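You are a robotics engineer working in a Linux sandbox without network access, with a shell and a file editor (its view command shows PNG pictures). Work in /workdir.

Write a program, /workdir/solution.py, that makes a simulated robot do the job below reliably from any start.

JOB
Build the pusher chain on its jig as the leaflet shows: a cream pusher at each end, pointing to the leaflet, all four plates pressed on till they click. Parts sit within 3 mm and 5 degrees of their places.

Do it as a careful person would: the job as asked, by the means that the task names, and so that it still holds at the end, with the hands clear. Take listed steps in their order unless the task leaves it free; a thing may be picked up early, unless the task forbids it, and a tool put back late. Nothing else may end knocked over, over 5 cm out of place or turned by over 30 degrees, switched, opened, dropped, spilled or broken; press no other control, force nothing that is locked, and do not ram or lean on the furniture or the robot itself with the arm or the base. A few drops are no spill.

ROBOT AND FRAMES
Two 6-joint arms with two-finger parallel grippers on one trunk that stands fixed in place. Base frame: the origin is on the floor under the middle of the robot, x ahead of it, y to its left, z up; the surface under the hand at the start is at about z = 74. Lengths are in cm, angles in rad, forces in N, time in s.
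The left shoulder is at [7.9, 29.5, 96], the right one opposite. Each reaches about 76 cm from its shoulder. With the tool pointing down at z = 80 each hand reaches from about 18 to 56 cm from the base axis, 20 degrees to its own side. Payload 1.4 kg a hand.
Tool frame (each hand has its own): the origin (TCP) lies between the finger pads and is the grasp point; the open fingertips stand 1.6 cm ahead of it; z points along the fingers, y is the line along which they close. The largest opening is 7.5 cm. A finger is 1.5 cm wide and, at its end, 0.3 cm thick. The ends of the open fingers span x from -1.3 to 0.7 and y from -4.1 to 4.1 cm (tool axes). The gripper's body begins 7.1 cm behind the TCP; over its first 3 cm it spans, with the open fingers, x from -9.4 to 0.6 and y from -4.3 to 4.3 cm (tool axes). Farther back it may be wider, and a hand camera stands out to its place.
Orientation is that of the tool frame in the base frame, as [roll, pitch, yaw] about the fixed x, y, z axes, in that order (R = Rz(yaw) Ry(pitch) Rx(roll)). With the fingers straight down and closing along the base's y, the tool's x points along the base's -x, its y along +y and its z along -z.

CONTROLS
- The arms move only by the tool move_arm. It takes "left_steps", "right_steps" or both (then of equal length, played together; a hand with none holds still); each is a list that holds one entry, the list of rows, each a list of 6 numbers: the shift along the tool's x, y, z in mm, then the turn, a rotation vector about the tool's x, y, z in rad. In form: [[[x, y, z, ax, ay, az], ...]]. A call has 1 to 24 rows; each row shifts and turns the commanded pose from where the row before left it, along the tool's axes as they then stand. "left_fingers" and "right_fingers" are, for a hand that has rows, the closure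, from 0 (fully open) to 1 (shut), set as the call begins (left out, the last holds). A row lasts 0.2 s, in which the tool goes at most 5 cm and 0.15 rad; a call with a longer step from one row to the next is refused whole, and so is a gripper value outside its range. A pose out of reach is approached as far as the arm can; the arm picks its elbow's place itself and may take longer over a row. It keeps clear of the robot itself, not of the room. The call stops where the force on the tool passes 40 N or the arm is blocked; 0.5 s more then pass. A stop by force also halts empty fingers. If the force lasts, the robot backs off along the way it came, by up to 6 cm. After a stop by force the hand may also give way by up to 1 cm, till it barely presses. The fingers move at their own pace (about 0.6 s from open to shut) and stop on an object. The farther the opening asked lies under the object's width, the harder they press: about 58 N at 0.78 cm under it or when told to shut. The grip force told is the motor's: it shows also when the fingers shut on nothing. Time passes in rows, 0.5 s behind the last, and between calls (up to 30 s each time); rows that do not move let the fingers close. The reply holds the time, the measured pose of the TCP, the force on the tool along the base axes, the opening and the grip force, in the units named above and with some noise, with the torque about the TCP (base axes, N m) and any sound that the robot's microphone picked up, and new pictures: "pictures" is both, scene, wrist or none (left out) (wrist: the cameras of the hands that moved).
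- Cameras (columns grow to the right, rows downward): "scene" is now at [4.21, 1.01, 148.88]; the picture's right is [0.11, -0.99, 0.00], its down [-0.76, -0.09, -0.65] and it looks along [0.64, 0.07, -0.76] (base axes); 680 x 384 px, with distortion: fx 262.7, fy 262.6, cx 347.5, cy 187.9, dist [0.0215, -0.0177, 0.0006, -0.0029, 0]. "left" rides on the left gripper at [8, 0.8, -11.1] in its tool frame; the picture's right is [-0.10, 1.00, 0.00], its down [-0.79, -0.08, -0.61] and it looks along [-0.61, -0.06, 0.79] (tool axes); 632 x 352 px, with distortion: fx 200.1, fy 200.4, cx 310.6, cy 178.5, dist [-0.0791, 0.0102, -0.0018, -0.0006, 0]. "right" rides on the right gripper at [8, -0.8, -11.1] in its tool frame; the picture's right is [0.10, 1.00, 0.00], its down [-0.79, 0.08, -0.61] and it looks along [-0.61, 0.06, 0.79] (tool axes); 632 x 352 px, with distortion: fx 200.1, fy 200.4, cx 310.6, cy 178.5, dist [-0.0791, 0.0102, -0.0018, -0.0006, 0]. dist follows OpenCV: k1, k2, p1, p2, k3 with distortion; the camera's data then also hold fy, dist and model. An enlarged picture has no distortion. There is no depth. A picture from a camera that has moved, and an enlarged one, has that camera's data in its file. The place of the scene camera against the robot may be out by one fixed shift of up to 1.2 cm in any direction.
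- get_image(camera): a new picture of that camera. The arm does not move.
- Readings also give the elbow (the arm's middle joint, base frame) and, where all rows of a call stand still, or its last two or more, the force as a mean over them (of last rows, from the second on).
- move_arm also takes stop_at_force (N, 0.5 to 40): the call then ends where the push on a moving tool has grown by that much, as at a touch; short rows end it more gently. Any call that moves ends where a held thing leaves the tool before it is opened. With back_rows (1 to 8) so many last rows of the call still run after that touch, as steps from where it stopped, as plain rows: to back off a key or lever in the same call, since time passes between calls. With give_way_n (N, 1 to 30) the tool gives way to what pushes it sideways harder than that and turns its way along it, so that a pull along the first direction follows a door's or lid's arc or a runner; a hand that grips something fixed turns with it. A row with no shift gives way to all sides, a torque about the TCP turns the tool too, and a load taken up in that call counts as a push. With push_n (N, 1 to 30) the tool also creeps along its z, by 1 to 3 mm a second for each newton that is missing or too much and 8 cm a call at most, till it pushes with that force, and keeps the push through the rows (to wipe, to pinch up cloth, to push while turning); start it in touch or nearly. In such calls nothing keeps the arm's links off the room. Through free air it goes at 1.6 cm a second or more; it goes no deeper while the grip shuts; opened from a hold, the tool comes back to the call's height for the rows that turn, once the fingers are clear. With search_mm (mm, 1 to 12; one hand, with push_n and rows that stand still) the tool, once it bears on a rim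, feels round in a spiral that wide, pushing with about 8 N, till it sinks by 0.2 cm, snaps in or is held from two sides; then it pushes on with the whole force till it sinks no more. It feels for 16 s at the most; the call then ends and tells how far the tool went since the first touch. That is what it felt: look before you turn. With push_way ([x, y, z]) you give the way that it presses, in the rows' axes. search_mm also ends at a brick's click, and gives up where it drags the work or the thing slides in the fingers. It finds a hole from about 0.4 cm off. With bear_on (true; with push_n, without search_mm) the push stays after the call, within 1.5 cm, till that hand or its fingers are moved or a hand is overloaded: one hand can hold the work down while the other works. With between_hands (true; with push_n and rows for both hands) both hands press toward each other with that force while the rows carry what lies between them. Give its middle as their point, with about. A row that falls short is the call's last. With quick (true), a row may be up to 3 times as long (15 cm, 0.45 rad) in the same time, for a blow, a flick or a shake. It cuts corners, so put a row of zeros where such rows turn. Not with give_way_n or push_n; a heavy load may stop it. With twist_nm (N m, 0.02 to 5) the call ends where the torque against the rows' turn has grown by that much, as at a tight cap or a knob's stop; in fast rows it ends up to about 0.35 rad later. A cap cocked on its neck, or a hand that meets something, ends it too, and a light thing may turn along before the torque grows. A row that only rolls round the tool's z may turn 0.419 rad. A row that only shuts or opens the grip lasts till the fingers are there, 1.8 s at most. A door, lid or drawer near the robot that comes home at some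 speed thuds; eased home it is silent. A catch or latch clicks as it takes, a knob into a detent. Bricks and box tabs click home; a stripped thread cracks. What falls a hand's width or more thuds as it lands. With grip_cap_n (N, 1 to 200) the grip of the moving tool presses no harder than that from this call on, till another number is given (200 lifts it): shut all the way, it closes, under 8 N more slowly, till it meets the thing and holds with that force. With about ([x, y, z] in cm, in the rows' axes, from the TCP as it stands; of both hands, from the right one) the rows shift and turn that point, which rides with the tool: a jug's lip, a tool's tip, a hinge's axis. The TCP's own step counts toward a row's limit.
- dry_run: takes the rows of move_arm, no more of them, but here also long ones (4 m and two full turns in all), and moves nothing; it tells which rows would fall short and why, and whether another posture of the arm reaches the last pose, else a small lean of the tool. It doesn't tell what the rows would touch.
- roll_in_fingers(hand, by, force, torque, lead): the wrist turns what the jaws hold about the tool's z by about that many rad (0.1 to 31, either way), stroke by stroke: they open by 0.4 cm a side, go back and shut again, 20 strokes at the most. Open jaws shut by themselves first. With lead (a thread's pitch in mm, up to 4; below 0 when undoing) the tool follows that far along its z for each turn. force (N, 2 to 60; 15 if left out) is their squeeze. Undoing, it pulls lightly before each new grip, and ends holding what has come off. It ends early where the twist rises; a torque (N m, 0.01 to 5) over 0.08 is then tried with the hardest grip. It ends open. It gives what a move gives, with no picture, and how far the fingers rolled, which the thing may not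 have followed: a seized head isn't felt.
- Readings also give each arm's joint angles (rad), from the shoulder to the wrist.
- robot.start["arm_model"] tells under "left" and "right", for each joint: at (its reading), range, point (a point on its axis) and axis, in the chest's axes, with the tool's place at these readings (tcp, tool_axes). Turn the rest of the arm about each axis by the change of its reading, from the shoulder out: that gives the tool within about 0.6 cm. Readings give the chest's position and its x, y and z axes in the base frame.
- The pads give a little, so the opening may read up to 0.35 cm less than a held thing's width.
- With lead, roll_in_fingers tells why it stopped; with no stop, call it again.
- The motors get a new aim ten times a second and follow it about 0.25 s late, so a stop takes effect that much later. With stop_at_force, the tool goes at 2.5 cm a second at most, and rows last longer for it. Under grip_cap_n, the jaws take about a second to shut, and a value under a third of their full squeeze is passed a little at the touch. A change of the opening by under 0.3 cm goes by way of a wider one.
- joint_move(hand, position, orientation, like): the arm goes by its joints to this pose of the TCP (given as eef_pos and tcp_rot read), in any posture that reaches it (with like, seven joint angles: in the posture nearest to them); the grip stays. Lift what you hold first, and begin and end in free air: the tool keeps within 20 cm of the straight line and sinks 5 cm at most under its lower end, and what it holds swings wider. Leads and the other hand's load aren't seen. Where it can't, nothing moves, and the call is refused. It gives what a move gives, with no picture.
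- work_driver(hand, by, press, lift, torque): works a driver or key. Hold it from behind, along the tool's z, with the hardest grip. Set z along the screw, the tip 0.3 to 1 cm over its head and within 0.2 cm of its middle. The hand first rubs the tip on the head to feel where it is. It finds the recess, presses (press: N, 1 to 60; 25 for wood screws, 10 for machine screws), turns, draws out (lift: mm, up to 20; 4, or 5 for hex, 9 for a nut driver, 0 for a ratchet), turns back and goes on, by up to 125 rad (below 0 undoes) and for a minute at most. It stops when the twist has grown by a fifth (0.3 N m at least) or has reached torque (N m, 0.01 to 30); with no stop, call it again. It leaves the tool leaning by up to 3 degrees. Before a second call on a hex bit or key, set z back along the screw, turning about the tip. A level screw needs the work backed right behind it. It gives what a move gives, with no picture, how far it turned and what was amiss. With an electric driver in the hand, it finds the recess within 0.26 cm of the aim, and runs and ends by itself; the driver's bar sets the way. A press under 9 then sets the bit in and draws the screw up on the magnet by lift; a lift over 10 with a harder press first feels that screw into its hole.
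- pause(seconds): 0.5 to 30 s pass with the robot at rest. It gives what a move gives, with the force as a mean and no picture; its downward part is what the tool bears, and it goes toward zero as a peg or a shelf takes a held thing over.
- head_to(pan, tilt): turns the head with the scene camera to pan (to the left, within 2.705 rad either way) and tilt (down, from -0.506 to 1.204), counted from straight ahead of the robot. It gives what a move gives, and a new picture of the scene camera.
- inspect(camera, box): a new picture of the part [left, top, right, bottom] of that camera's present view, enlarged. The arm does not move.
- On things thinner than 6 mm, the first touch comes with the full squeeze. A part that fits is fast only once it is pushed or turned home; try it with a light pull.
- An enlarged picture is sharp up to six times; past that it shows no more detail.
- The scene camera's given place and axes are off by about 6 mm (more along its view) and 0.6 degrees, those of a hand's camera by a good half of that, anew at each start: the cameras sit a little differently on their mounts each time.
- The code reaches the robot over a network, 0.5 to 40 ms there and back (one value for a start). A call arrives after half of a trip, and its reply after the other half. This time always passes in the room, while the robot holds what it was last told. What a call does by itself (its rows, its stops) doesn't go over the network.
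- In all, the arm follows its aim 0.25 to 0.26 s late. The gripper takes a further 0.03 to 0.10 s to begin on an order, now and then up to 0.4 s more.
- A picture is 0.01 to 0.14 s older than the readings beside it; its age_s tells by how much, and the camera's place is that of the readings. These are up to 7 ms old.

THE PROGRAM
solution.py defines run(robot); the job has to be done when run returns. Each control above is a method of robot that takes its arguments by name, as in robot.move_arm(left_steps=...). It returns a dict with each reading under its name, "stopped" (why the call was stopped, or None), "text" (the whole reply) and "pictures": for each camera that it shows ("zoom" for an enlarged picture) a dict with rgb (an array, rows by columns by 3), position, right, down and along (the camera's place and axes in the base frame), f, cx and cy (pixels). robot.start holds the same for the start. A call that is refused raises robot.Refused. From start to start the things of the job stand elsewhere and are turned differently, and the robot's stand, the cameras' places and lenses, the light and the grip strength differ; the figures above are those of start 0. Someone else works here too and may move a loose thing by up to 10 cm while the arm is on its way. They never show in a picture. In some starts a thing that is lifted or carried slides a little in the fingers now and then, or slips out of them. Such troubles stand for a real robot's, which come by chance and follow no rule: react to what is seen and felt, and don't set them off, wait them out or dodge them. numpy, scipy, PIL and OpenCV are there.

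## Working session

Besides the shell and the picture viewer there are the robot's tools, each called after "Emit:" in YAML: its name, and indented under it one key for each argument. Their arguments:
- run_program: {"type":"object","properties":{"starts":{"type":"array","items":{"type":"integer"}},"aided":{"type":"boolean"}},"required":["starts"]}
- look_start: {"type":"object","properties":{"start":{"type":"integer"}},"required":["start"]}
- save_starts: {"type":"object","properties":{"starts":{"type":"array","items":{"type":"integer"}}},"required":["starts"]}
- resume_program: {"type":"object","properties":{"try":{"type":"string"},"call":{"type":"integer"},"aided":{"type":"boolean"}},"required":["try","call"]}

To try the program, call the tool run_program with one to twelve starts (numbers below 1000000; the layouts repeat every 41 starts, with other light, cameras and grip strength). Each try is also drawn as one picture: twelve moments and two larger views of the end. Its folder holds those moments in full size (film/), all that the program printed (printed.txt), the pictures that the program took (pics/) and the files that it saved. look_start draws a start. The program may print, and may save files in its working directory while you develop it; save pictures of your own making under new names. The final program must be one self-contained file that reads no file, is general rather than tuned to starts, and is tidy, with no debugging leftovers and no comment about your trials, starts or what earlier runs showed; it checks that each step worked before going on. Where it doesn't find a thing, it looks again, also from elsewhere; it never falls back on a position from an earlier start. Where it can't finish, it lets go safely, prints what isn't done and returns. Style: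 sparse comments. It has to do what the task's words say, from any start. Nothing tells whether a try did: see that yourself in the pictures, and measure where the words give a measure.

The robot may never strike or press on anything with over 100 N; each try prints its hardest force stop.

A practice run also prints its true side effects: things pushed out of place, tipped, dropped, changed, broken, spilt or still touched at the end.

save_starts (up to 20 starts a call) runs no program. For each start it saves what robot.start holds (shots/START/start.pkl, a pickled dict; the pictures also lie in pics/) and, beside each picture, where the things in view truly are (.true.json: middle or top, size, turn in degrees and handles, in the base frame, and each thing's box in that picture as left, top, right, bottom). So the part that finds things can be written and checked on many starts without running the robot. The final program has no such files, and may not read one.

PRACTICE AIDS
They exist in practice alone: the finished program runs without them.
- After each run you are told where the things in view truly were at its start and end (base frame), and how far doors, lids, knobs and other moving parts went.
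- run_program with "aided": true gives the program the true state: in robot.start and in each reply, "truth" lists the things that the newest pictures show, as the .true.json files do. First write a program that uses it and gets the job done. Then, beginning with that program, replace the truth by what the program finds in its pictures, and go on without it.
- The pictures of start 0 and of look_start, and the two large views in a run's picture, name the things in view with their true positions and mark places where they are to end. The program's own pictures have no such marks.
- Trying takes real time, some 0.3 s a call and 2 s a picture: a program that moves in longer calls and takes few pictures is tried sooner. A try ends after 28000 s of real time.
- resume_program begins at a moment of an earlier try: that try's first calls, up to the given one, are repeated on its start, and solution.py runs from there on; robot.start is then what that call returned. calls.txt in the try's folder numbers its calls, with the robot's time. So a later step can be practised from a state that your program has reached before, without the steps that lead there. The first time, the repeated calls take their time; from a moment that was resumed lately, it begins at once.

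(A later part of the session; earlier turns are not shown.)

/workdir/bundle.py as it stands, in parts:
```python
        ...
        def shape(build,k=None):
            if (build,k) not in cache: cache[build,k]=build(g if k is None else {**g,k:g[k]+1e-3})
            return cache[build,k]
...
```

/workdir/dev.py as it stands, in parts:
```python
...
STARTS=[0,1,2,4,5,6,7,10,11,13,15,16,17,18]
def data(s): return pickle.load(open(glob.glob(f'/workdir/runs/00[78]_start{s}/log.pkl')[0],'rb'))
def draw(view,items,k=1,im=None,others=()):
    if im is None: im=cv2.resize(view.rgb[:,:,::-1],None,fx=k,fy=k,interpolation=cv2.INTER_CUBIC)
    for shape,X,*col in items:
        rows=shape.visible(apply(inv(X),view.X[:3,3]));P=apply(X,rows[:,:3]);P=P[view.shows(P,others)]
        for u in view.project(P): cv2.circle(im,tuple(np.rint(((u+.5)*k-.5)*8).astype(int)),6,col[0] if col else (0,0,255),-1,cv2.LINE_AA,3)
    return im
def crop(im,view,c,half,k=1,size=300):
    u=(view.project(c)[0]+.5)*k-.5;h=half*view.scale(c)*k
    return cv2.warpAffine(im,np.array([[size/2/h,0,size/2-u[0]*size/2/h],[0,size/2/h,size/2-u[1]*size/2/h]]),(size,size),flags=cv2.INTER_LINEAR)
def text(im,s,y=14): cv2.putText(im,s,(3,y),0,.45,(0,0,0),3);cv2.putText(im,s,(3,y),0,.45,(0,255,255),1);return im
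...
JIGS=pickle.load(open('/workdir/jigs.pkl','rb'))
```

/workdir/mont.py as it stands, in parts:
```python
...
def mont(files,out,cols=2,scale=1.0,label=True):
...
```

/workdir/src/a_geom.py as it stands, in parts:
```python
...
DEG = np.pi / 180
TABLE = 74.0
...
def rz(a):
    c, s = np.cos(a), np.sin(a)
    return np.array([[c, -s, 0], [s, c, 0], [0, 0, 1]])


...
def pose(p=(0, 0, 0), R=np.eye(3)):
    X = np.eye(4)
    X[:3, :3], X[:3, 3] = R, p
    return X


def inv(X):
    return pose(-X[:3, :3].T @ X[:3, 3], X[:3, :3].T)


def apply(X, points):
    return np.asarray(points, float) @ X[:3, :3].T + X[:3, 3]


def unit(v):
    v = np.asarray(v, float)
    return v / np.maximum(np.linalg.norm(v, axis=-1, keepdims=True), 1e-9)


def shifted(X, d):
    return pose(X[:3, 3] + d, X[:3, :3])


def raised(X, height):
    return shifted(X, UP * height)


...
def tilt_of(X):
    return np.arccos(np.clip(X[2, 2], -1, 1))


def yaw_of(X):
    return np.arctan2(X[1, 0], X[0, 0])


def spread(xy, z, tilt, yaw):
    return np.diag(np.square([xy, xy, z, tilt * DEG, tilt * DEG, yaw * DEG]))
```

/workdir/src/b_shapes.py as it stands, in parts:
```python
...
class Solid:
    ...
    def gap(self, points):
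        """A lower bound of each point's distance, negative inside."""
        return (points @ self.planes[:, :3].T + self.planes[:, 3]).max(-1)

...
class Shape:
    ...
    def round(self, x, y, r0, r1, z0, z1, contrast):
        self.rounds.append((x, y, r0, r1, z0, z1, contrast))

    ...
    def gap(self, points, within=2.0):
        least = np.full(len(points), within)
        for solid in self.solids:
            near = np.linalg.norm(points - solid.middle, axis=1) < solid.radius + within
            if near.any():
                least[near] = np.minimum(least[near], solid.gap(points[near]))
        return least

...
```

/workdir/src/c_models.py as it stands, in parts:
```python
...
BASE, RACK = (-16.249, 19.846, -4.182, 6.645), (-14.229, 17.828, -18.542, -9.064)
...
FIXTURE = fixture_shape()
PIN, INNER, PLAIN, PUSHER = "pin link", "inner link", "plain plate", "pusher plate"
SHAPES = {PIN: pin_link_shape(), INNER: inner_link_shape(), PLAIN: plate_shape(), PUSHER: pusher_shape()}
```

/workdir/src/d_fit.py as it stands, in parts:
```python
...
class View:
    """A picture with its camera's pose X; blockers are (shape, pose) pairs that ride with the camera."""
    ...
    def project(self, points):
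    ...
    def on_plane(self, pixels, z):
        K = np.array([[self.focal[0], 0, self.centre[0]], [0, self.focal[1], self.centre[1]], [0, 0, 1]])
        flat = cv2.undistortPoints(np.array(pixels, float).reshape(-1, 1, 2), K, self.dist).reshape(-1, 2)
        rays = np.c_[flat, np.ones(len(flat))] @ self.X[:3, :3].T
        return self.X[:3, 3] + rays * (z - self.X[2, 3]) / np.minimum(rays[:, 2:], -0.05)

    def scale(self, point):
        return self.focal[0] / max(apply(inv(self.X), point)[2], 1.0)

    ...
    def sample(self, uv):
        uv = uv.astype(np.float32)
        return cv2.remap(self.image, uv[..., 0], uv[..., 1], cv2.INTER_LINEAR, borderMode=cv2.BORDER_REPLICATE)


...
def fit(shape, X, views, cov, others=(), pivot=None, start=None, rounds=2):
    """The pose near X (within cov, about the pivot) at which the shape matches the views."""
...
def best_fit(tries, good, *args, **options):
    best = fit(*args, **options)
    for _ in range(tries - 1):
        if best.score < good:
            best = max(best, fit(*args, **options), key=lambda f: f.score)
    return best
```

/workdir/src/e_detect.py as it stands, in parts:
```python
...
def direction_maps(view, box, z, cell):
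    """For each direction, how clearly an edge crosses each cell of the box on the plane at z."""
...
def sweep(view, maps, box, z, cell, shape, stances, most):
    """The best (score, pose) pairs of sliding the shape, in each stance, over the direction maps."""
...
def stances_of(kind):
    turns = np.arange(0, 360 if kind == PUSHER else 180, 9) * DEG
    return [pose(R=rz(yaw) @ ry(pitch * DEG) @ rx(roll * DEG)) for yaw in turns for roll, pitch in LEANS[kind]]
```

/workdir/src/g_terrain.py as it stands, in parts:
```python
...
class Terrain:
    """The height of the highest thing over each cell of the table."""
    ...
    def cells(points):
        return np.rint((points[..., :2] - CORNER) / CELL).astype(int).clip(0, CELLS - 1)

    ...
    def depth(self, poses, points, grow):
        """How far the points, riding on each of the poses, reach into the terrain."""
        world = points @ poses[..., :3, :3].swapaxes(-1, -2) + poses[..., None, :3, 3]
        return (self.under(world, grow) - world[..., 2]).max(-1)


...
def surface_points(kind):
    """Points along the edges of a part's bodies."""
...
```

View /workdir/start0/pics/000_scene.png

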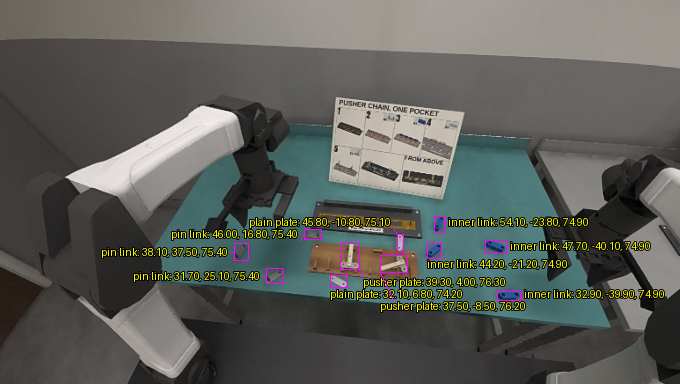

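```bash
cd /workdir; cat e3.py; cat t9.py; cat t8.py | head -80; ls tmp | head -50; python -c "
import pickle,glob
d=pickle.load(open(glob.glob('runs/007_start0/log.pkl')[0],'rb'))
print(d.keys());
for t in d['truth']: print(t)
print({k:v for k,v in d['scene'].items() if k!='rgb'})
print({k:v for k,v in d['tiles'][0].items() if k!='rgb'}, d['tiles'][0]['rgb'].shape)
"
```

```text
def proj(P,X):
    v=np.atleast_2d(X)-P['position'];c=np.stack([v@P['right'],v@P['down'],v@P['along']],1)
    n=c[:,:2]/c[:,2:];r2=(n*n).sum(1,keepdims=True);n=n*(1+P['dist'][0]*r2+P['dist'][1]*r2*r2);return n*P['f']+[P['cx'],P['cy']]
def run(robot):
    L=Hand(robot,'left');R=Hand(robot,'right');rng=np.random.default_rng(1)
    def park(H):
        s=-SIGN[H.side];goq(H,[13.5,50*s,96],tool(70*s,-15))
    park(L);park(R)
    r=robot.head_to(pan=0.,tilt=1.05);P=r['pictures']['scene'];truth=r['truth']
    hsv=cv2.cvtColor(P['rgb'],cv2.COLOR_RGB2HSV);m=(hsv[...,0]>=17)&(hsv[...,0]<35)&(hsv[...,1]>120)
    m[:,:200]=0;m[:,480:]=0;m[:110]=0
    v,u=np.nonzero(m);d=P['along']+P['right']*(np.median(u)-P['cx'])/P['f']+P['down']*(np.median(v)-P['cy'])/P['f'];c=P['position']+d*(75.5-P['position'][2])/d[2]
    print(c)
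    tiles=[]
    for x0,x1,y0,y1 in [(c[0]-8,c[0]+13,c[1]-4,c[1]+28),(c[0]-8,c[0]+13,c[1]-28,c[1]+4),(c[0]-25,c[0]-5,c[1]-4,c[1]+28),(c[0]-25,c[0]-5,c[1]-28,c[1]+4),(18,46,10,56),(42,72,5,56),(18,46,-52,-8),(42,72,-52,-3)]:
        uv=proj(P,np.array([[x,y,75] for x in(x0,x1) for y in(y0,y1)]))
        b=[*uv.min(0),*uv.max(0)];tiles.append(robot.inspect(camera='scene',box=[int(x) for x in b])['pictures']['zoom'])
    for H in (L,R):
        s=-SIGN[H.side]
        goq(H,[30,32*s,88],tool(0,0),fingers=0.)
        H.robot.move_arm(**{H.side+'_steps':[[[0.]*6]*2]})
        for f in (0.,0.7):
            goq(H,[30,32*s,88],tool(0,0),fingers=f);snap(H,'finger',H.p+H.R@[0,0,0.],7 if f==0 else 4)
        goq(H,H.cp,H.cR,fingers=0.)
        for k in range(10):
            while True:
                p=rng.uniform([c[0]-16,-6,83],[c[0]+3,24,92]);p[1]=p[1]*s+c[1];T=tool(s*rng.uniform(-110,95),rng.uniform(-25,20),rng.uniform(-8,8))
                cp=p+T@[8,0,-11.1];v=c-[4,0,0]-cp
                if margin(ik(H.side,p,T))>0.03 and v@(T@[-.61,0,.79])/np.linalg.norm(v)>0.87:break
            goq(H,p,T);snap(H,'cal')
        for t in truth:
            if t['name']=='leaflet':continue
            ce=np.array(t['centre'])
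            if (ce[1]>0)!=(s>0):continue
            for rep in range(2 if 'plate' in t['name'] else 1):
              for it in range(300):
                yaw=t['yaw']+rng.choice([0,180])+(90 if t['name']=='pusher plate' else 0)+rng.normal()*it/5
                T=tool(yaw,rng.uniform(-15-it/8,15));p=ce+T@[0,0,-5.5-rep*2]
                if margin(ik(H.side,p,T))>0.03 and p[2]>79.5:
                    goq(H,p,T,fingers=0.5);snap(H,t['name'],ce,8);LOG[-1]['truth']=t;break
            goq(H,H.cp+[0,0,0],H.cR)
        park(H)
    pickle.dump(dict(scene=P,tiles=tiles,truth=truth,log=LOG),open('log.pkl','wb'))
exec(open('dev.py').read());exec(open('geo.py').read());exec(open('bundle.py').read())
groups=[];S=pusher(P0)
for s in STARTS:
    D=data(s)
    for e in D['log']+(pickle.load(open('runs/006_start0/log.pkl','rb'))[6:9] if s==0 else []):
        if e['tag']=='pusher':e['truth']=[t for t in D['truth'] if t['name']=='pusher plate'][0]
        if 'truth' in e and e['truth']['tilt']<8 and e['truth']['name']=='pusher plate':
            t=e['truth'];V=handview(e,'zoom');X=truepose(t);cov=spread(.8,.8,4,4)
            f=max((fit(S,X,[V],cov,rounds=3) for k in range(2)),key=lambda f:f.score)
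            if f.score>.45:groups.append(dict(X0=X,X=f.X,cov=cov,obs=[(pusher,V,())],reach=10))
g=bundle(P0,'bw b0 b1 bz vr v0 v1'.split(),groups,9,gs=.5)
ims=[]
for G in groups[::4][:6]:
    b,V,_=G['obs'][0];ims.append(crop(draw(V,[(b(g),G['X'])],2),V,apply(G['X'],[0,2,.8]),4.8,2,430))
mont(ims,'tmp/a.png',3)
exec(open('dev.py').read());exec(open('geo.py').read());exec(open('bundle.py').read())
groups=[];SH={k:b(P0) for k,b in BUILD.items()};sc={k:[] for k in SH}
for s in STARTS:
    D=data(s)
    for e in D['log']:
        if 'truth' in e and e['truth']['tilt']<8:
            t=e['truth'];V=handview(e,'zoom');X=truepose(t);cov=spread(.8,.8,4,4);n=t['name']
            f=max((fit(SH[n],X,[V],cov,rounds=3) for k in range(2)),key=lambda f:f.score);sc[n].append(f.score)
            if f.score>.6:groups.append(dict(X0=X,X=f.X,cov=cov,obs=[(BUILD[n],V,())],n=n))
for n in sc:print(n,np.sort(sc[n]).round(2))
g=bundle(P0,[k for k in P0 if k not in('t','tw','t1')],groups,6)
ims=[]
for n in SH:
    for G in [G for G in groups if G['n']==n][2::3][:3]:
        b,V,_=G['obs'][0];ims.append(crop(draw(V,[(b(g),G['X'])],2),V,apply(G['X'],[0,2*(n=='pusher plate'),.8]),4.6 if n=='pusher plate' else 3.2,2,430))
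mont(ims,'tmp/a.png',3)
a.png
b.png
dict_keys(['scene', 'tiles', 'truth', 'log'])
{'name': 'pin link', 'centre': [31.7, 25.1, 75.4], 'size': [5.3, 1.8, 2.8], 'yaw': 135.0, 'tilt': 0, 'foot_top_z': [74.0, 76.8]}
{'name': 'inner link', 'centre': [47.7, -40.1, 74.9], 'size': [5.2, 1.8, 1.8], 'yaw': 69.0, 'tilt': 0, 'foot_top_z': [74.0, 75.8]}
{'name': 'pin link', 'centre': [46.0, 16.8, 75.4], 'size': [5.3, 1.8, 2.8], 'yaw': 84.0, 'tilt': 0, 'foot_top_z': [74.0, 76.8]}
{'name': 'inner link', 'centre': [44.2, -21.2, 74.9], 'size': [5.2, 1.8, 1.8], 'yaw': -47.0, 'tilt': 0, 'foot_top_z': [74.0, 75.8]}
{'name': 'pin link', 'centre': [38.1, 37.5, 75.4], 'size': [5.3, 1.8, 2.8], 'yaw': -14.0, 'tilt': 0, 'foot_top_z': [74.0, 76.8]}
{'name': 'inner link', 'centre': [54.1, -23.8, 74.9], 'size': [5.2, 1.8, 1.8], 'yaw': 153.0, 'tilt': 0, 'foot_top_z': [74.0, 75.8]}
{'name': 'pin link', 'centre': [62.4, 34.4, 75.4], 'size': [5.3, 1.8, 2.8], 'yaw': -69.0, 'tilt': 0, 'foot_top_z': [74.0, 76.8]}
{'name': 'inner link', 'centre': [32.9, -39.9, 74.9], 'size': [5.2, 1.8, 1.8], 'yaw': -83.0, 'tilt': 0, 'foot_top_z': [74.0, 75.8]}
{'name': 'pusher plate', 'centre': [39.3, 4.0, 76.3], 'size': [5.2, 7.4, 1.3], 'yaw': -90.0, 'tilt': 0, 'foot_top_z': [75.6, 76.9]}
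{'name': 'plain plate', 'centre': [32.1, 6.8, 74.2], 'size': [5.2, 1.8, 0.3], 'yaw': 69.0, 'tilt': 0, 'foot_top_z': [74.0, 74.3]}
{'name': 'plain plate', 'centre': [45.8, -10.8, 75.1], 'size': [5.2, 1.8, 0.3], 'yaw': 177.0, 'tilt': 7, 'foot_top_z': [74.6, 75.5]}
{'name': 'pusher plate', 'centre': [37.5, -8.5, 76.2], 'size': [5.2, 7.4, 1.3], 'yaw': 21.0, 'tilt': 4, 'foot_top_z': [75.2, 77.2]}
{'position': array([  2.92,  -0.  , 147.38]), 'right': array([-0.0012, -1.    ,  0.    ]), 'down': array([-0.8685,  0.001 , -0.4958]), 'along': array([ 4.958e-01, -6.000e-04, -8.685e-01]), 'f': 262.7, 'cx': 347.5, 'cy': 187.9, 'fy': 262.6, 'dist': array([ 0.0215, -0.0177,  0.0006, -0.0029,  0.    ]), 'model': 'radial', 'age_s': 0.05}
{'position': array([ 2.9200e+00, -1.0000e-02,  1.4738e+02]), 'right': array([-0.0012, -1.    ,  0.    ]), 'down': array([-0.8685,  0.001 , -0.4957]), 'along': array([ 4.957e-01, -6.000e-04, -8.685e-01]), 'f': 1774.8, 'cx': 595.1, 'cy': 370.7, 'age_s': 0.036} (385, 680, 3)
```

```bash
cd /workdir; cat > t10.py <<'EOF'
exec(open('dev.py').read())
ims=[]
for s in [0,1,5,7,11,13,16,17]:
    D=data(s);ims.append(text(D['scene']['rgb'][:,:,::-1].copy(),str(s)))
mont(ims,'tmp/a.png',2)
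for s in STARTS: print(s,JIGS[s][:3,3],yaw_of(JIGS[s])/DEG)
EOF
python t10.py; cat mont.py
```

```text
0 [52.259  2.299 74.067] -89.40095260923856
1 [47.401  6.245 74.033] -90.303940233878
2 [52.395  7.158 72.849] -90.22368585040111
4 [49.055 -3.185 75.309] -90.10829185133633
5 [41.874  7.051 73.04 ] -89.44164549806541
6 [56.504  1.364 74.12 ] -90.16723897431551
7 [42.74  -3.545 74.329] -89.83502613329416
10 [51.795  6.962 74.874] -90.15780654017321
11 [57.159 11.661 73.182] -90.58254966018346
13 [57.535  1.206 74.572] -90.166780361308
15 [51.61  -3.184 74.618] -90.08413111565817
16 [47.012  7.688 74.221] -89.78883741646756
17 [42.068  7.031 74.476] -90.03735780072947
18 [53.736 -3.01  74.645] -89.30835326702372
import sys,cv2,numpy as np
def mont(files,out,cols=2,scale=1.0,label=True):
    ims=[]
    for f in files:
        im=cv2.imread(f) if isinstance(f,str) else f
        if scale!=1: im=cv2.resize(im,None,fx=scale,fy=scale,interpolation=cv2.INTER_AREA if scale<1 else cv2.INTER_CUBIC)
        im=im.copy()
        if label and isinstance(f,str): cv2.putText(im,f.split('/')[-1][:-4],(3,13),0,0.45,(0,255,255),1)
        ims.append(im)
    h=max(i.shape[0] for i in ims);w=max(i.shape[1] for i in ims)
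    rows=(len(ims)+cols-1)//cols
    M=np.zeros((rows*h,cols*w,3),np.uint8)
    for k,i in enumerate(ims): M[k//cols*h:k//cols*h+i.shape[0],k%cols*w:k%cols*w+i.shape[1]]=i
    cv2.imwrite(out,M)
if __name__=='__main__':
    mont(sys.argv[4:],sys.argv[1],int(sys.argv[2]),float(sys.argv[3]))
```

View /workdir/tmp/a.png

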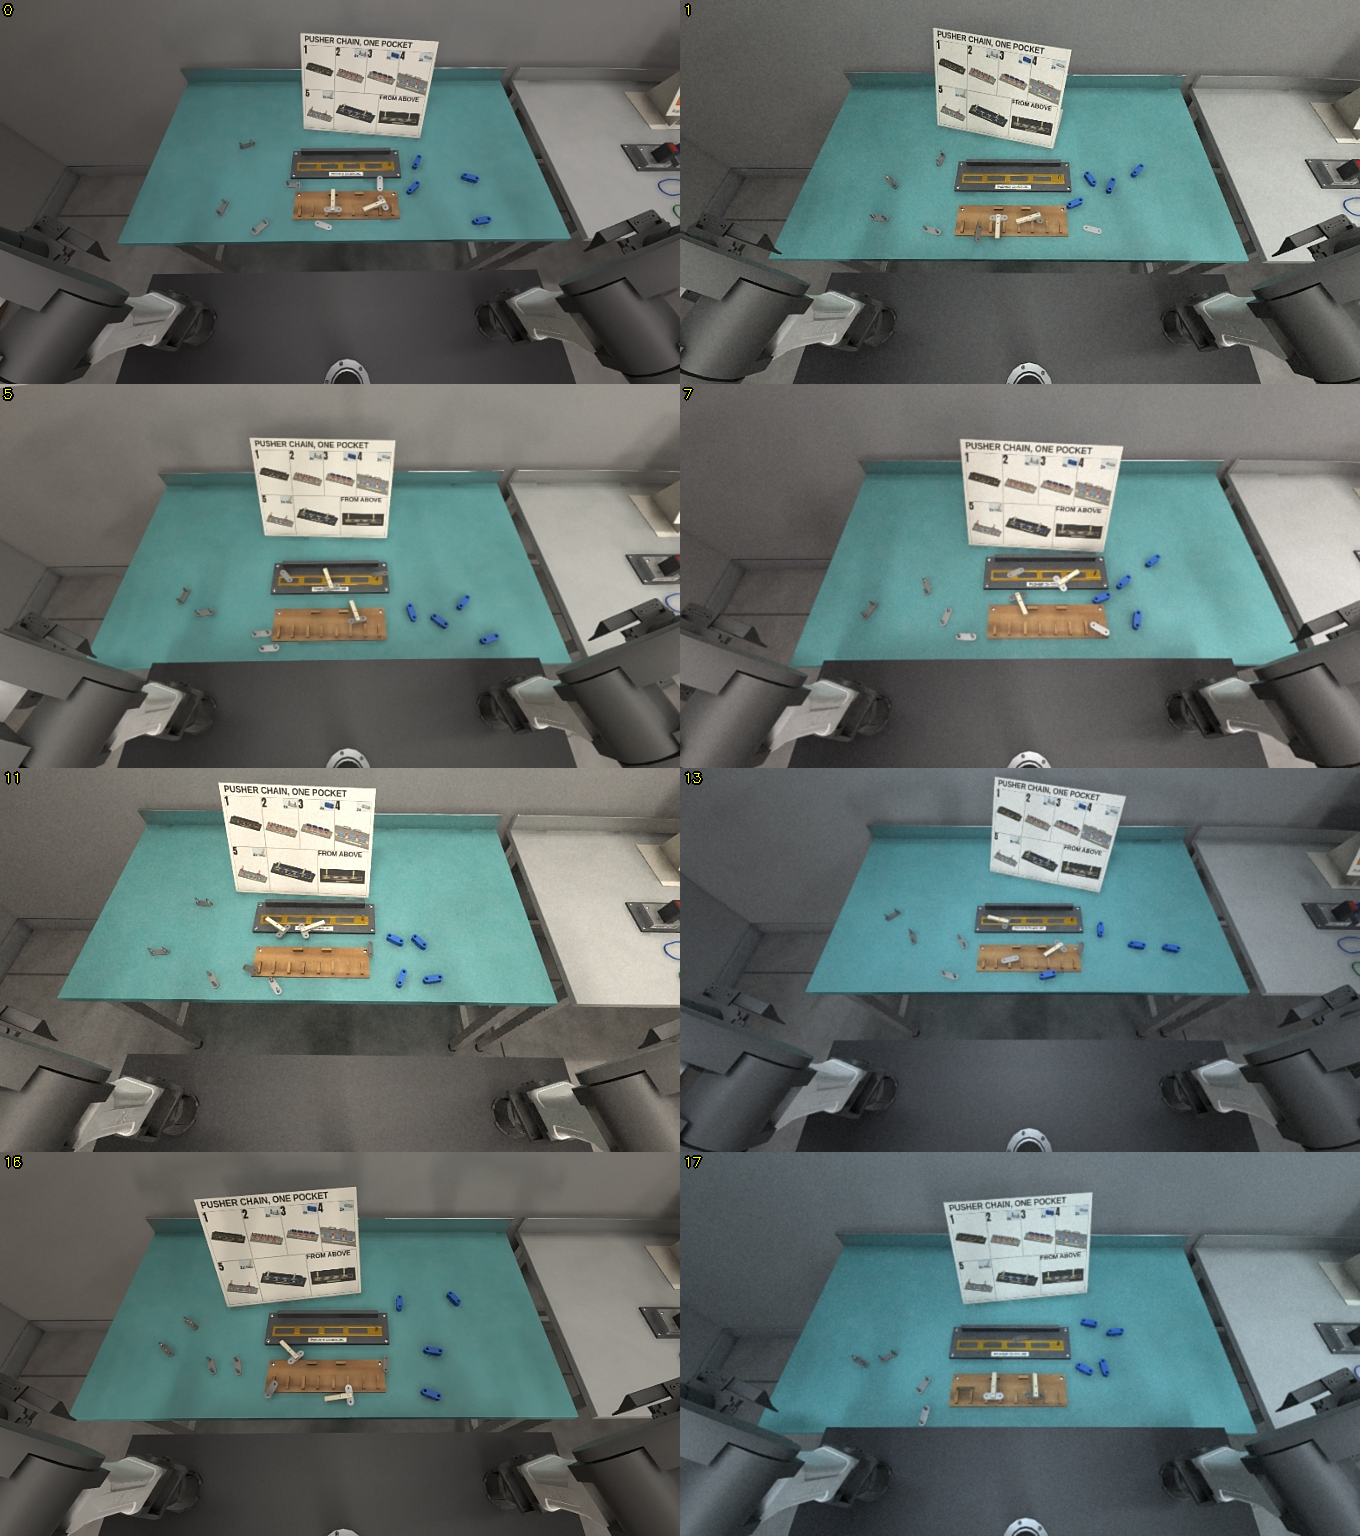

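```bash
cd /workdir; grep -l sweep *.py; for f in $(grep -l "sweep(" t*.py); do echo "== $f"; cat $f; done; python - <<'EOF'
import json,glob
for s in range(0,20,3):
    d=json.load(open(glob.glob(f'shots/{s}/pics/*scene.true.json')[0]))
    d=d if isinstance(d,list) else d.get('things',d)
    print([t for t in d if 'link' not in t['name'] and 'plate' not in t['name']])
EOF
grep -c . runs/008_start5/printed.txt; python - <<'EOF'
import pickle
D=pickle.load(open('/workdir/runs/008_start5/log.pkl','rb'))
print(D['log'][3]['r'].keys()); print(D['log'][3]['r'].get('text'))
EOF
```

```text
[]
[]
[]
[]
[]
[{'name': 'leaflet', 'centre': [75.4, -5.0, 87.3], 'size': [42.0, 19.3, 26.5], 'yaw': -85.0, 'tilt': 0, 'foot_top_z': [74.0, 100.5], 'box': [285, 52, 436, 164]}]
[]
1
dict_keys(['stopped', 'text', 't', 'left_eef_pos', 'left_tcp_rot', 'left_wrist_force', 'left_mean force', 'left_moment', 'left_finger_gap', 'left_grip_force', 'left_joint angles', 'left_elbow', 'right_eef_pos', 'right_tcp_rot', 'right_wrist_force', 'right_mean force', 'right_moment', 'right_finger_gap', 'right_grip_force', 'right_joint angles', 'right_elbow', "left joints allow a turn about the tool's z of", 'chest position', 'chest axes', 'head pan, tilt'])
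t: 28.9
left_eef_pos: [31.36, 24.11, 85.75]
left_tcp_rot: [-3.121, 0.323, 2.847]
left_wrist_force: [1.5, -0.7, -0.1]
left_mean force: [1.23, -0.96, 0.08]
left_moment: [0.09, 0.03, -0.02]
left_finger_gap: 7.48
left_grip_force: 0.0
left_joint angles: [0.211, -0.051, 0.0, 2.377, 0.494, 1.522, -0.08]
left_elbow: [6.7, 29.89, 122.4]
right_eef_pos: [13.52, -49.94, 96.04]
right_tcp_rot: [-3.137, 0.255, 1.927]
right_wrist_force: [1.3, -0.9, 1.6]
right_mean force: [0.61, -0.74, 0.37]
right_moment: [0.03, 0.01, -0.01]
right_finger_gap: 7.5
right_grip_force: 0.1
right_joint angles: [-1.208, -0.295, 0.0, 2.14, 1.042, 1.578, 0.007]
right_elbow: [3.99, -24.69, 121.31]
left joints allow a turn about the tool's z of: [2.094, -2.269]
chest position: [0.01, -0.01, 96.0]
chest axes: [[1.0, 0.0, 0.0], [0.0, 1.0, 0.0], [0.0, 0.0, 1.0]]
head pan, tilt: [-0.002, 1.049]
```

```bash
cd /workdir; cat > t10.py <<'EOF'
exec(open('dev.py').read())
V=View(data(0)['scene'])
print(V.on_plane([[303,129],[421,139]],74),V.on_plane([[300,33],[438,41]],100.5))
V=View(data(11)['scene'])
print(V.on_plane([[236,891-768],[369,897-768]],74),V.on_plane([[219,782-768],[376,789-768]],100.5))
V=View(data(16)['scene'])
print(V.on_plane([[227,1306-1152],[361,1293-1152]],74),V.on_plane([[194,1199-1152],[357,1187-1152]],100.5))
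EOF
python t10.py
```

```text
[[ 69.555  16.068  74.   ]
 [ 64.82  -26.696  74.   ]] [[ 84.259  14.228 100.5  ]
 [ 80.271 -27.493 100.5  ]]
[[68.618 35.255 74.   ]
 [66.297 -6.881 74.   ]] [[ 82.652  33.756 100.5  ]
 [ 79.883  -7.548 100.5  ]]
[[56.983 37.717 74.   ]
 [62.271 -4.57  74.   ]] [[ 71.699  39.56  100.5  ]
 [ 77.159  -2.768 100.5  ]]
```

```bash
cd /workdir
cat > src/j_scene.py <<'EOF'


# ---------------------------------------------------------------- the bench as the scene camera sees it

SWEEP_HEIGHT = TABLE + 0.5
LEAST_SCORE = {INNER: 0.45, PUSHER: 0.55, PIN: 0.45, PLAIN: 0.55}


class Part:
    def __init__(self, kind, X, cov, score=0.0):
        self.kind, self.shape, self.X, self.cov, self.score = kind, SHAPES[kind], X, cov, score
        self.seat, self.failures = None, 0

    @property
    def middle(self):
        return apply(self.X, MIDDLE[self.kind])

    def overlaps(self, other):
        """Whether the two would fill much the same room."""
        points = apply(inv(other.X) @ self.X, surface_points(self.kind))
        above = np.clip(points[:, 2], 0.05, 0.25)
        return (other.shape.gap(np.c_[points[:, :2], above]) < 0.45).mean() > 0.55


def things(parts):
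    return [(p.shape, p.X) for p in parts]


def rough_jig(view):
    box, cell = (15, 85, -50, 50), 0.4
    stances = [pose(R=rz(yaw * DEG)) for yaw in range(-120, -59, 3)]
    guesses = sweep(view, direction_maps(view, box, TABLE, cell), box, TABLE, cell, FIXTURE, stances, 3)
    return max((fit(FIXTURE, X, [view], spread(0.8, 0.8, 0.8, 2)) for _, X in guesses), key=lambda f: f.score)


def table_maps(view, jig):
    """Where the table top is, and the heights of the table with the leaflet that leans on it."""
    step = 5
    x, y = np.meshgrid(*(CORNER[i] + np.arange(0, CELLS[i], step) * CELL for i in (0, 1)), indexing="ij")
    points = np.stack([x, y, np.full(x.shape, TABLE)], -1)
    colour = view.sample(view.project(points.reshape(-1, 3)).reshape(*x.shape, 2))
    hue = colour / (colour.sum(2, keepdims=True) + 1)
    across, behind, _ = np.moveaxis(apply(inv(jig), points), -1, 0)
    usual = np.median(hue[(np.abs(across) > 24) & (np.abs(across) < 40) & (np.abs(behind + 7) < 10)], axis=0)
    foreign = np.linalg.norm(hue - usual, axis=2) > 0.55 * np.linalg.norm(usual - 1 / 3)
    foreign &= ~((np.abs(across - 1.8) < 20) & (behind > RACK[2] - 1) & (behind < 8.5))
    large = cv2.morphologyEx(foreign.astype(np.uint8), cv2.MORPH_OPEN, np.ones((9, 15)))
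    run = (large * (behind > 4) * (np.abs(across) < 48)).cumsum(0) * step * CELL
    heights = cv2.dilate(TABLE + np.where(run > 0, 2.5 + 1.9 * run, 0).clip(max=28), np.ones((1, 5)))
    return (np.kron(a, np.ones((step, step))) for a in (1.0 - large, heights))


def rest(kind, X, eye, terrain):
    """Slides a pose along the line of sight until the part lies on the terrain."""
    ray = (eye - X[:3, 3]) / (eye[2] - X[2, 3])
    heights = np.arange(-0.7, 5, 0.1)
    poses = np.array([shifted(X, ray * h) for h in heights])
    return poses[np.argmax(terrain.depth(poses, surface_points(kind), -0.2) < 0.05)]


def candidates(view, box, kinds, terrain, others):
    box = np.add(box, (-3, 3, -3, 3))
    maps, eye = direction_maps(view, box, SWEEP_HEIGHT, 0.2), view.X[:3, 3]
    for kind in kinds:
        flat = kind in (PLAIN, PUSHER)
        cov = spread(0.25, 0.3, 7 if flat else 1.5, 4)
        for worth, X in sweep(view, maps, box, SWEEP_HEIGHT, 0.2, SHAPES[kind], stances_of(kind), 7 if kind == PLAIN else 4):
            if worth > 0.3:
                found = fit(SHAPES[kind], rest(kind, X, eye, terrain), [view], cov, others)
                if found.share > 0.6 and unit(eye - found.X[:3, 3]) @ found.X[:3, 2] > 0.3:
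                    yield Part(kind, rest(kind, found.X, eye, terrain), spread(0.6, 0.4, 7 if flat else 2, 4), found.score)


def pick_out(found, known):
    """The best candidates that make up the set of parts, the most distinct kinds first."""
    parts = list(known)
    for kind, count in COUNT.items():
        for part in sorted((p for p in found if p.kind == kind), key=lambda p: -p.score):
            room = not any(part.overlaps(p) for p in parts)
            if room and part.score > LEAST_SCORE[kind] and sum(p.kind == kind for p in parts) < count:
                parts.append(part)
    return parts
EOF
cat > t10.py <<'EOF'
exec(open('dev.py').read())
ims=[];out={}
for s in (STARTS[int(sys.argv[1])::2]):
    t0=time.time();D=data(s);V=View(D['scene']);f=rough_jig(V)
    tiles=[View(t) for t in D['tiles']]
    g=best_fit(3,.7,FIXTURE,f.X,tiles[:4],spread(.4,.6,.6,.6))
    dz=TABLE-g.X[2,3];jig=pose([*g.X[:2,3],TABLE],rz(yaw_of(g.X)))
    for v in tiles+[V]: v.X=raised(v.X,dz)
    table,heights=table_maps(V,jig)
    t1=time.time()
    T=Terrain(heights,[(FIXTURE,jig)]);c=jig[:3,3]+[0,-1.8,0]
    boxes=[(c[0]-8,c[0]+13,c[1]-4,c[1]+28),(c[0]-8,c[0]+13,c[1]-28,c[1]+4),(c[0]-25,c[0]-5,c[1]-4,c[1]+28),(c[0]-25,c[0]-5,c[1]-28,c[1]+4),(18,46,10,56),(42,72,5,56),(18,46,-52,-8),(42,72,-52,-3)]
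    found=[p for v,b in zip(tiles,boxes) for p in candidates(v,b,COUNT,T,[(FIXTURE,jig)])]
    found=[p for p in found if table[tuple(Terrain.cells(p.middle))]>0]
    parts=pick_out(found,[])
    print('start',s,'jig',round(f.score,2),round(g.score,2),jig[:2,3],'t',round(t1-t0,1),round(time.time()-t1,1),len(found),len(parts))
    used=[]
    for t in D['truth']:
        if t['name'] not in COUNT: continue
        c=[p for p in parts if p.kind==t['name']]
        off={'pin link':[0,0,1.4],'inner link':[0,0,.9],'plain plate':[0,0,.15],'pusher plate':[0,2.8,.65]}[t['name']]
        p=min(c,key=lambda p:np.linalg.norm(apply(p.X,off)-t['centre']));e=apply(p.X,off)-t['centre']
        if np.linalg.norm(e[:2])>2.2 or abs(e[2])>.5 or abs(tilt_of(p.X)/DEG-t['tilt'])>7 or p.score<.6: print('   ',t['name'],t['centre'],t['tilt'],'err',e,'tilt',round(tilt_of(p.X)/DEG),'score',round(p.score,2))
    for k in COUNT:
        rej=[p.score for p in found if p.kind==k and not any(p.overlaps(q) for q in parts)]
        print('     ',k,np.round([p.score for p in parts if p.kind==k],2),'next',round(max(rej,default=0),2),end='')
    print()
    H=Terrain(heights,[(FIXTURE,jig)]+things(parts)).heights
    im=np.dstack([table*80,np.clip((H-74)*60,0,255),np.clip((H-74)*9,0,255)]).astype(np.uint8)[::-3,::-3].copy();ims.append(text(im,str(s)))
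    out[s]=dict(jig=jig,parts=[(p.kind,p.X) for p in parts],table=table[::5,::5],heights=heights[::5,::5])
mont(ims,f'tmp/{"ab"[int(sys.argv[1])]}.png',3);pickle.dump(out,open(f'surv{sys.argv[1]}.pkl','wb'))
EOF
export OMP_NUM_THREADS=1 OPENBLAS_NUM_THREADS=1; python t10.py 0 > tmp/o0 2>&1 & python t10.py 1 > tmp/o1 2>&1; wait; cat tmp/o0 tmp/o1
```

```text
start 0 jig 0.82 0.91 [52.361  2.266] t 0.7 12.5 126 12
    plain plate [32.1, 6.8, 74.2] 0 err [-0.293  0.247  0.47 ] tilt 34 score 0.9
      inner link [0.85 0.81 0.8  0.8 ] next 0.51      pusher plate [0.94 0.93] next 0.64      pin link [0.84 0.81 0.68 0.68] next 0.44      plain plate [0.98 0.9 ] next 0.79
start 2 jig 0.79 0.88 [52.504  7.135] t 0.7 11.0 116 12
    pin link [65.7, 11.1, 75.4] 0 err [-13.872 -18.254   2.103] tilt 0 score 0.46
      inner link [0.84 0.8  0.79 0.74] next 0.44      pusher plate [0.91 0.88] next 0.62      pin link [0.78 0.72 0.69 0.46] next 0.41      plain plate [0.99 0.96] next 0.79
start 5 jig 0.77 0.83 [41.969  7.029] t 0.6 11.0 101 12
      inner link [0.87 0.85 0.82 0.81] next 0.57      pusher plate [0.94 0.88] next 0.55      pin link [0.85 0.84 0.66 0.62] next 0.39      plain plate [0.98 0.96] next 0.58
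start 7 jig 0.73 0.81 [42.861 -3.609] t 0.5 11.4 114 12
      inner link [0.85 0.85 0.82 0.81] next 0.41      pusher plate [0.94 0.91] next 0.54      pin link [0.86 0.82 0.64 0.64] next 0.43      plain plate [0.98 0.98] next 0.71
start 11 jig 0.75 0.79 [57.283 11.654] t 0.6 10.3 121 12
    plain plate [41.0, 26.4, 75.0] 20 err [  6.516 -32.851  -0.426] tilt 31 score 0.92
      inner link [0.9  0.88 0.81 0.79] next 0.44      pusher plate [0.94 0.9 ] next 0.6      pin link [0.88 0.82 0.7  0.67] next 0.48      plain plate [0.92 0.83] next 0.83
start 15 jig 0.79 0.87 [51.725 -3.232] t 0.5 11.7 116 12
      inner link [0.83 0.81 0.8  0.79] next 0.49      pusher plate [0.92 0.87] next 0.65      pin link [0.86 0.85 0.74 0.69] next 0.46      plain plate [0.97 0.96] next 0.85
start 17 jig 0.83 0.86 [42.163  7.008] t 0.6 10.2 113 12
    plain plate [28.8, 16.9, 75.3] 44 err [ 15.711 -14.913   0.297] tilt 8 score 0.98
      inner link [0.86 0.82 0.82 0.74] next 0.43      pusher plate [0.91 0.86] next 0.61      pin link [0.83 0.82 0.65 0.64] next 0.45      plain plate [0.98 0.78] next 0.76
start 1 jig 0.83 0.89 [47.495  6.219] t 0.7 11.9 111 12
      inner link [0.86 0.85 0.85 0.84] next 0.39      pusher plate [0.94 0.88] next 0.6      pin link [0.83 0.73 0.71 0.7 ] next 0.46      plain plate [1.   0.91] next 0.82
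start 4 jig 0.82 0.9 [49.161 -3.237] t 0.6 11.8 119 11
    inner link [26.2, -14.0, 74.9] 0 err [ 18.139 -15.47   -0.013] tilt 1 score 0.84
    pin link [36.0, 14.3, 75.4] 0 err [14.122  8.794 -0.022] tilt 1 score 0.67
      inner link [0.84 0.78 0.75 0.54] next 0.52      pusher plate [0.91 0.89] next 0.66      pin link [0.69 0.67 0.67] next 0.39      plain plate [1.   0.96] next 0.86
start 6 jig 0.74 0.84 [56.618  1.326] t 0.7 11.5 111 12
      inner link [0.88 0.82 0.8  0.8 ] next 0.45      pusher plate [0.93 0.89] next 0.64      pin link [0.8  0.75 0.67 0.63] next 0.44      plain plate [0.99 0.99] next 0.82
start 10 jig 0.83 0.9 [51.9    6.938] t 0.5 9.2 115 12
      inner link [0.84 0.83 0.78 0.74] next 0.39      pusher plate [0.93 0.92] next 0.62      pin link [0.85 0.81 0.71 0.7 ] next 0.46      plain plate [0.99 0.98] next 0.84
start 13 jig 0.75 0.82 [57.678  1.159] t 0.4 9.4 109 12
      inner link [0.78 0.77 0.7  0.7 ] next 0.43      pusher plate [0.95 0.92] next 0.65      pin link [0.76 0.76 0.73 0.68] next 0.46      plain plate [0.97 0.85] next 0.79
start 16 jig 0.8 0.84 [47.113  7.674] t 0.6 10.1 118 11
    pin link [50.7, 45.9, 75.4] 0 err [-9.374  5.542  0.018] tilt 0 score 0.69
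    plain plate [29.5, 19.1, 75.6] 39 err [-0.691  0.788  0.354] tilt 28 score 0.89
      inner link [0.83 0.83 0.82 0.79] next 0.35      pusher plate [0.94 0.93] next 0.63      pin link [0.78 0.69 0.68] next 0.45      plain plate [0.97 0.89] next 0.79
start 18 jig 0.77 0.84 [53.873 -3.067] t 0.5 8.6 116 12
    inner link [68.2, -47.8, 74.9] 0 err [ 2.259 -0.088  0.04 ] tilt 2 score 0.79
      inner link [0.8  0.79 0.79 0.76] next 0.36      pusher plate [0.94 0.92] next 0.58      pin link [0.86 0.85 0.76 0.69] next 0.44      plain plate [0.98 0.97] next 0.9
```

```bash
cd /workdir; cat > t11.py <<'EOF'
exec(open('dev.py').read())
S={**pickle.load(open('surv0.pkl','rb')),**pickle.load(open('surv1.pkl','rb'))}
ims=[]
for s,c in [(2,[65.7,11.1,75]),(4,[26.2,-14,75]),(4,[36,14.3,75]),(16,[50.7,45.9,75]),(0,[32.1,6.8,74]),(11,[41,26.4,75]),(17,[28.8,16.9,75]),(11,[47.5,-6.4,75])]:
    D=data(s);dz=74-JIGS[s][2,3];c=np.array(c,float)
    vs=[View(t) for t in D['tiles']]
    for v in vs:v.X=raised(v.X,dz)
    v=max(vs,key=lambda v:min(*v.project(c)[0],*(v.size-v.project(c)[0]))/v.scale(c)+v.scale(c)*.3)
    ims.append(text(crop(draw(v,[(SHAPES[k],X) for k,X in S[s]['parts']],2),v,c,7,2,340),str(s)))
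mont(ims,'tmp/c.png',4)
EOF
python t11.py
```

```text
(no output)
```

View /workdir/tmp/c.png

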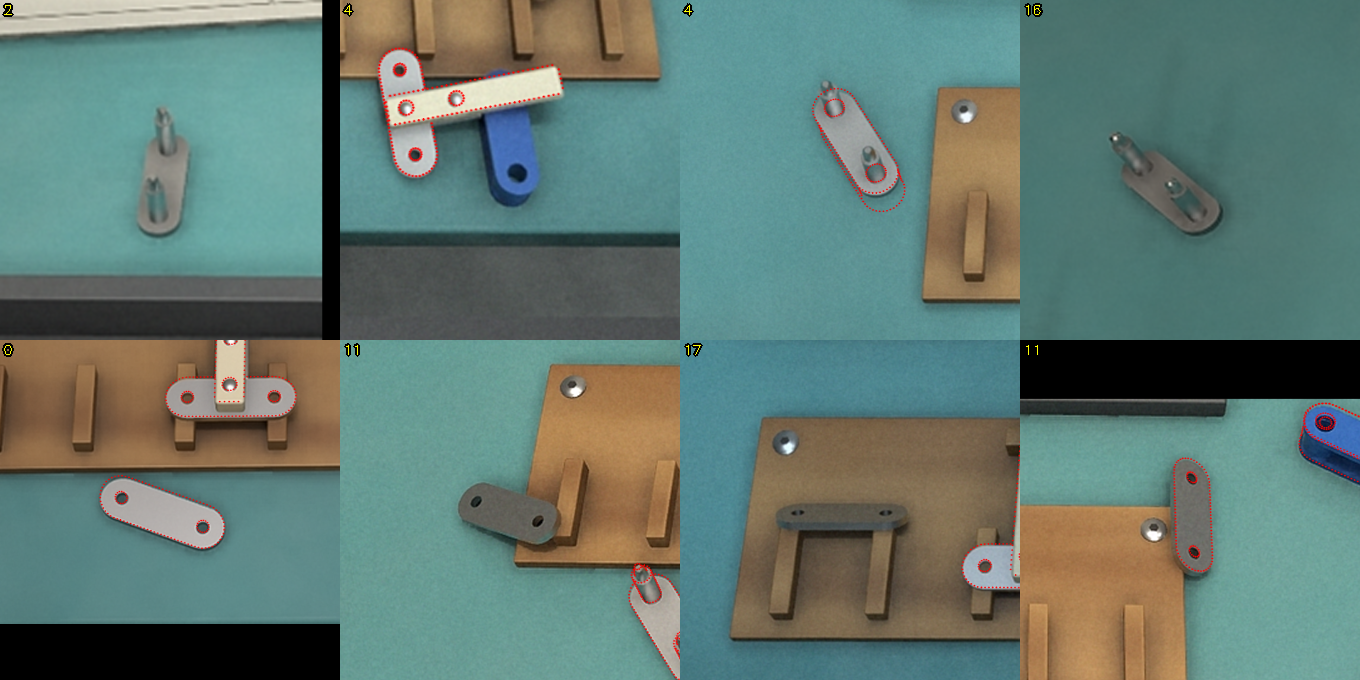

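View /workdir/tmp/a.png

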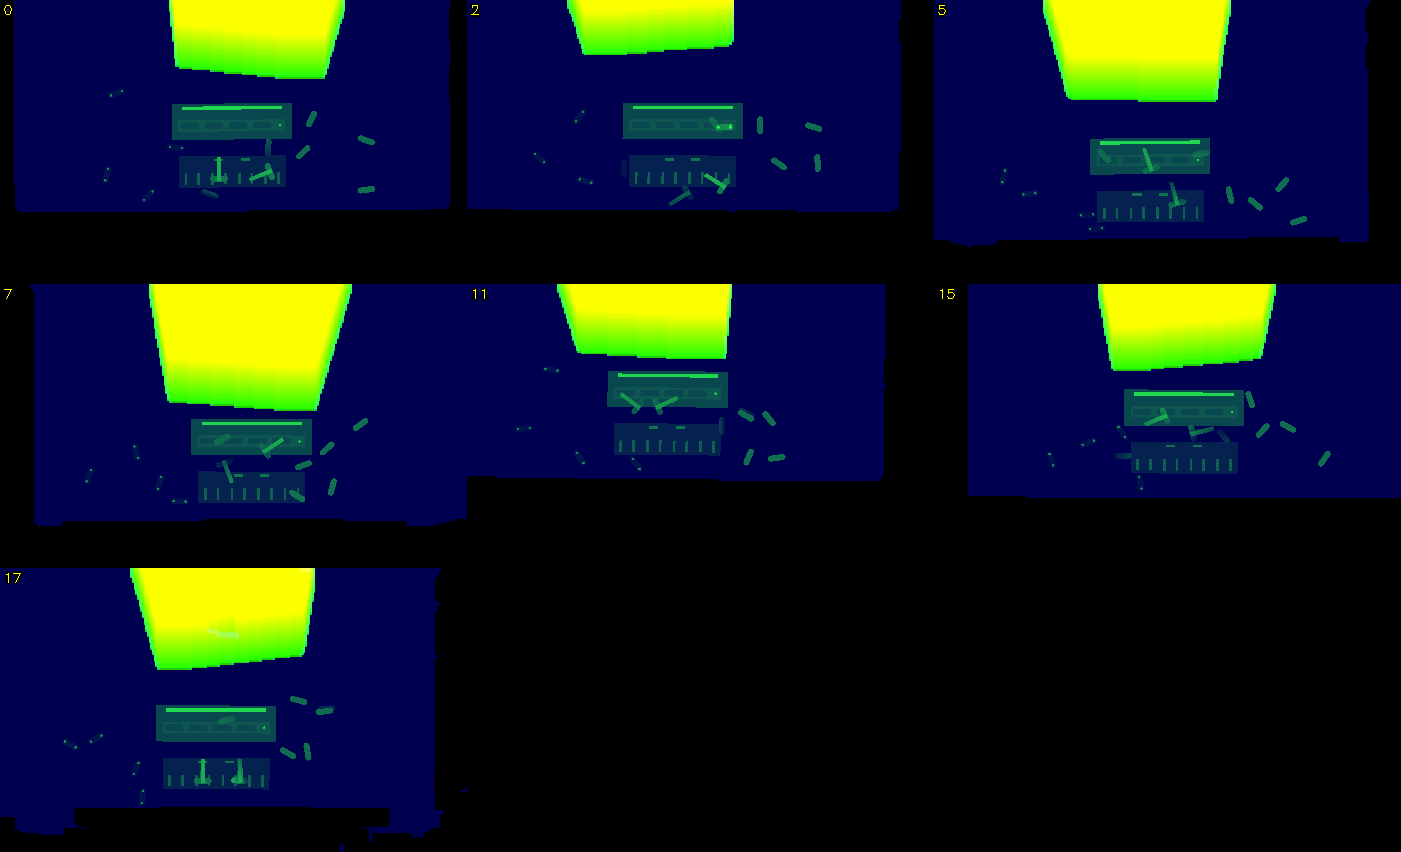

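```bash
cd /workdir; cat > t12.py <<'EOF'
exec(open('dev.py').read())
S={**pickle.load(open('surv0.pkl','rb')),**pickle.load(open('surv1.pkl','rb'))}
ims=[]
for s in [0,2,4,6,10,11,15,18]:
    D=data(s);jig=S[s]['jig'];tiles=[View(t) for t in D['tiles']]
    for v in tiles:v.X=raised(v.X,74-JIGS[s][2,3])
    T=Terrain(np.full(CELLS,TABLE),[(FIXTURE,jig)]);c=jig[:3,3]+[0,-1.8,0]
    boxes=[(c[0]-8,c[0]+13,c[1]-4,c[1]+28),(c[0]-8,c[0]+13,c[1]-28,c[1]+4),(c[0]-25,c[0]-5,c[1]-4,c[1]+28),(c[0]-25,c[0]-5,c[1]-28,c[1]+4)]
    parts=[Part(k,X,None) for k,X in S[s]['parts']]
    found=[(p,v) for v,b in zip(tiles,boxes) for p in candidates(v,b,[PLAIN],T,[(FIXTURE,jig)]) if not any(p.overlaps(q) for q in parts)]
    found.sort(key=lambda a:-a[0].score)
    for p,v in found[:3]: ims.append(text(crop(draw(v,[(p.shape,p.X)],2),v,p.middle,4.5,2,220),f'{s} {p.score:.2f} {tilt_of(p.X)/DEG:.0f}'))
mont(ims,'tmp/c.png',6)
EOF
python t12.py
```

```text
(no output)
```

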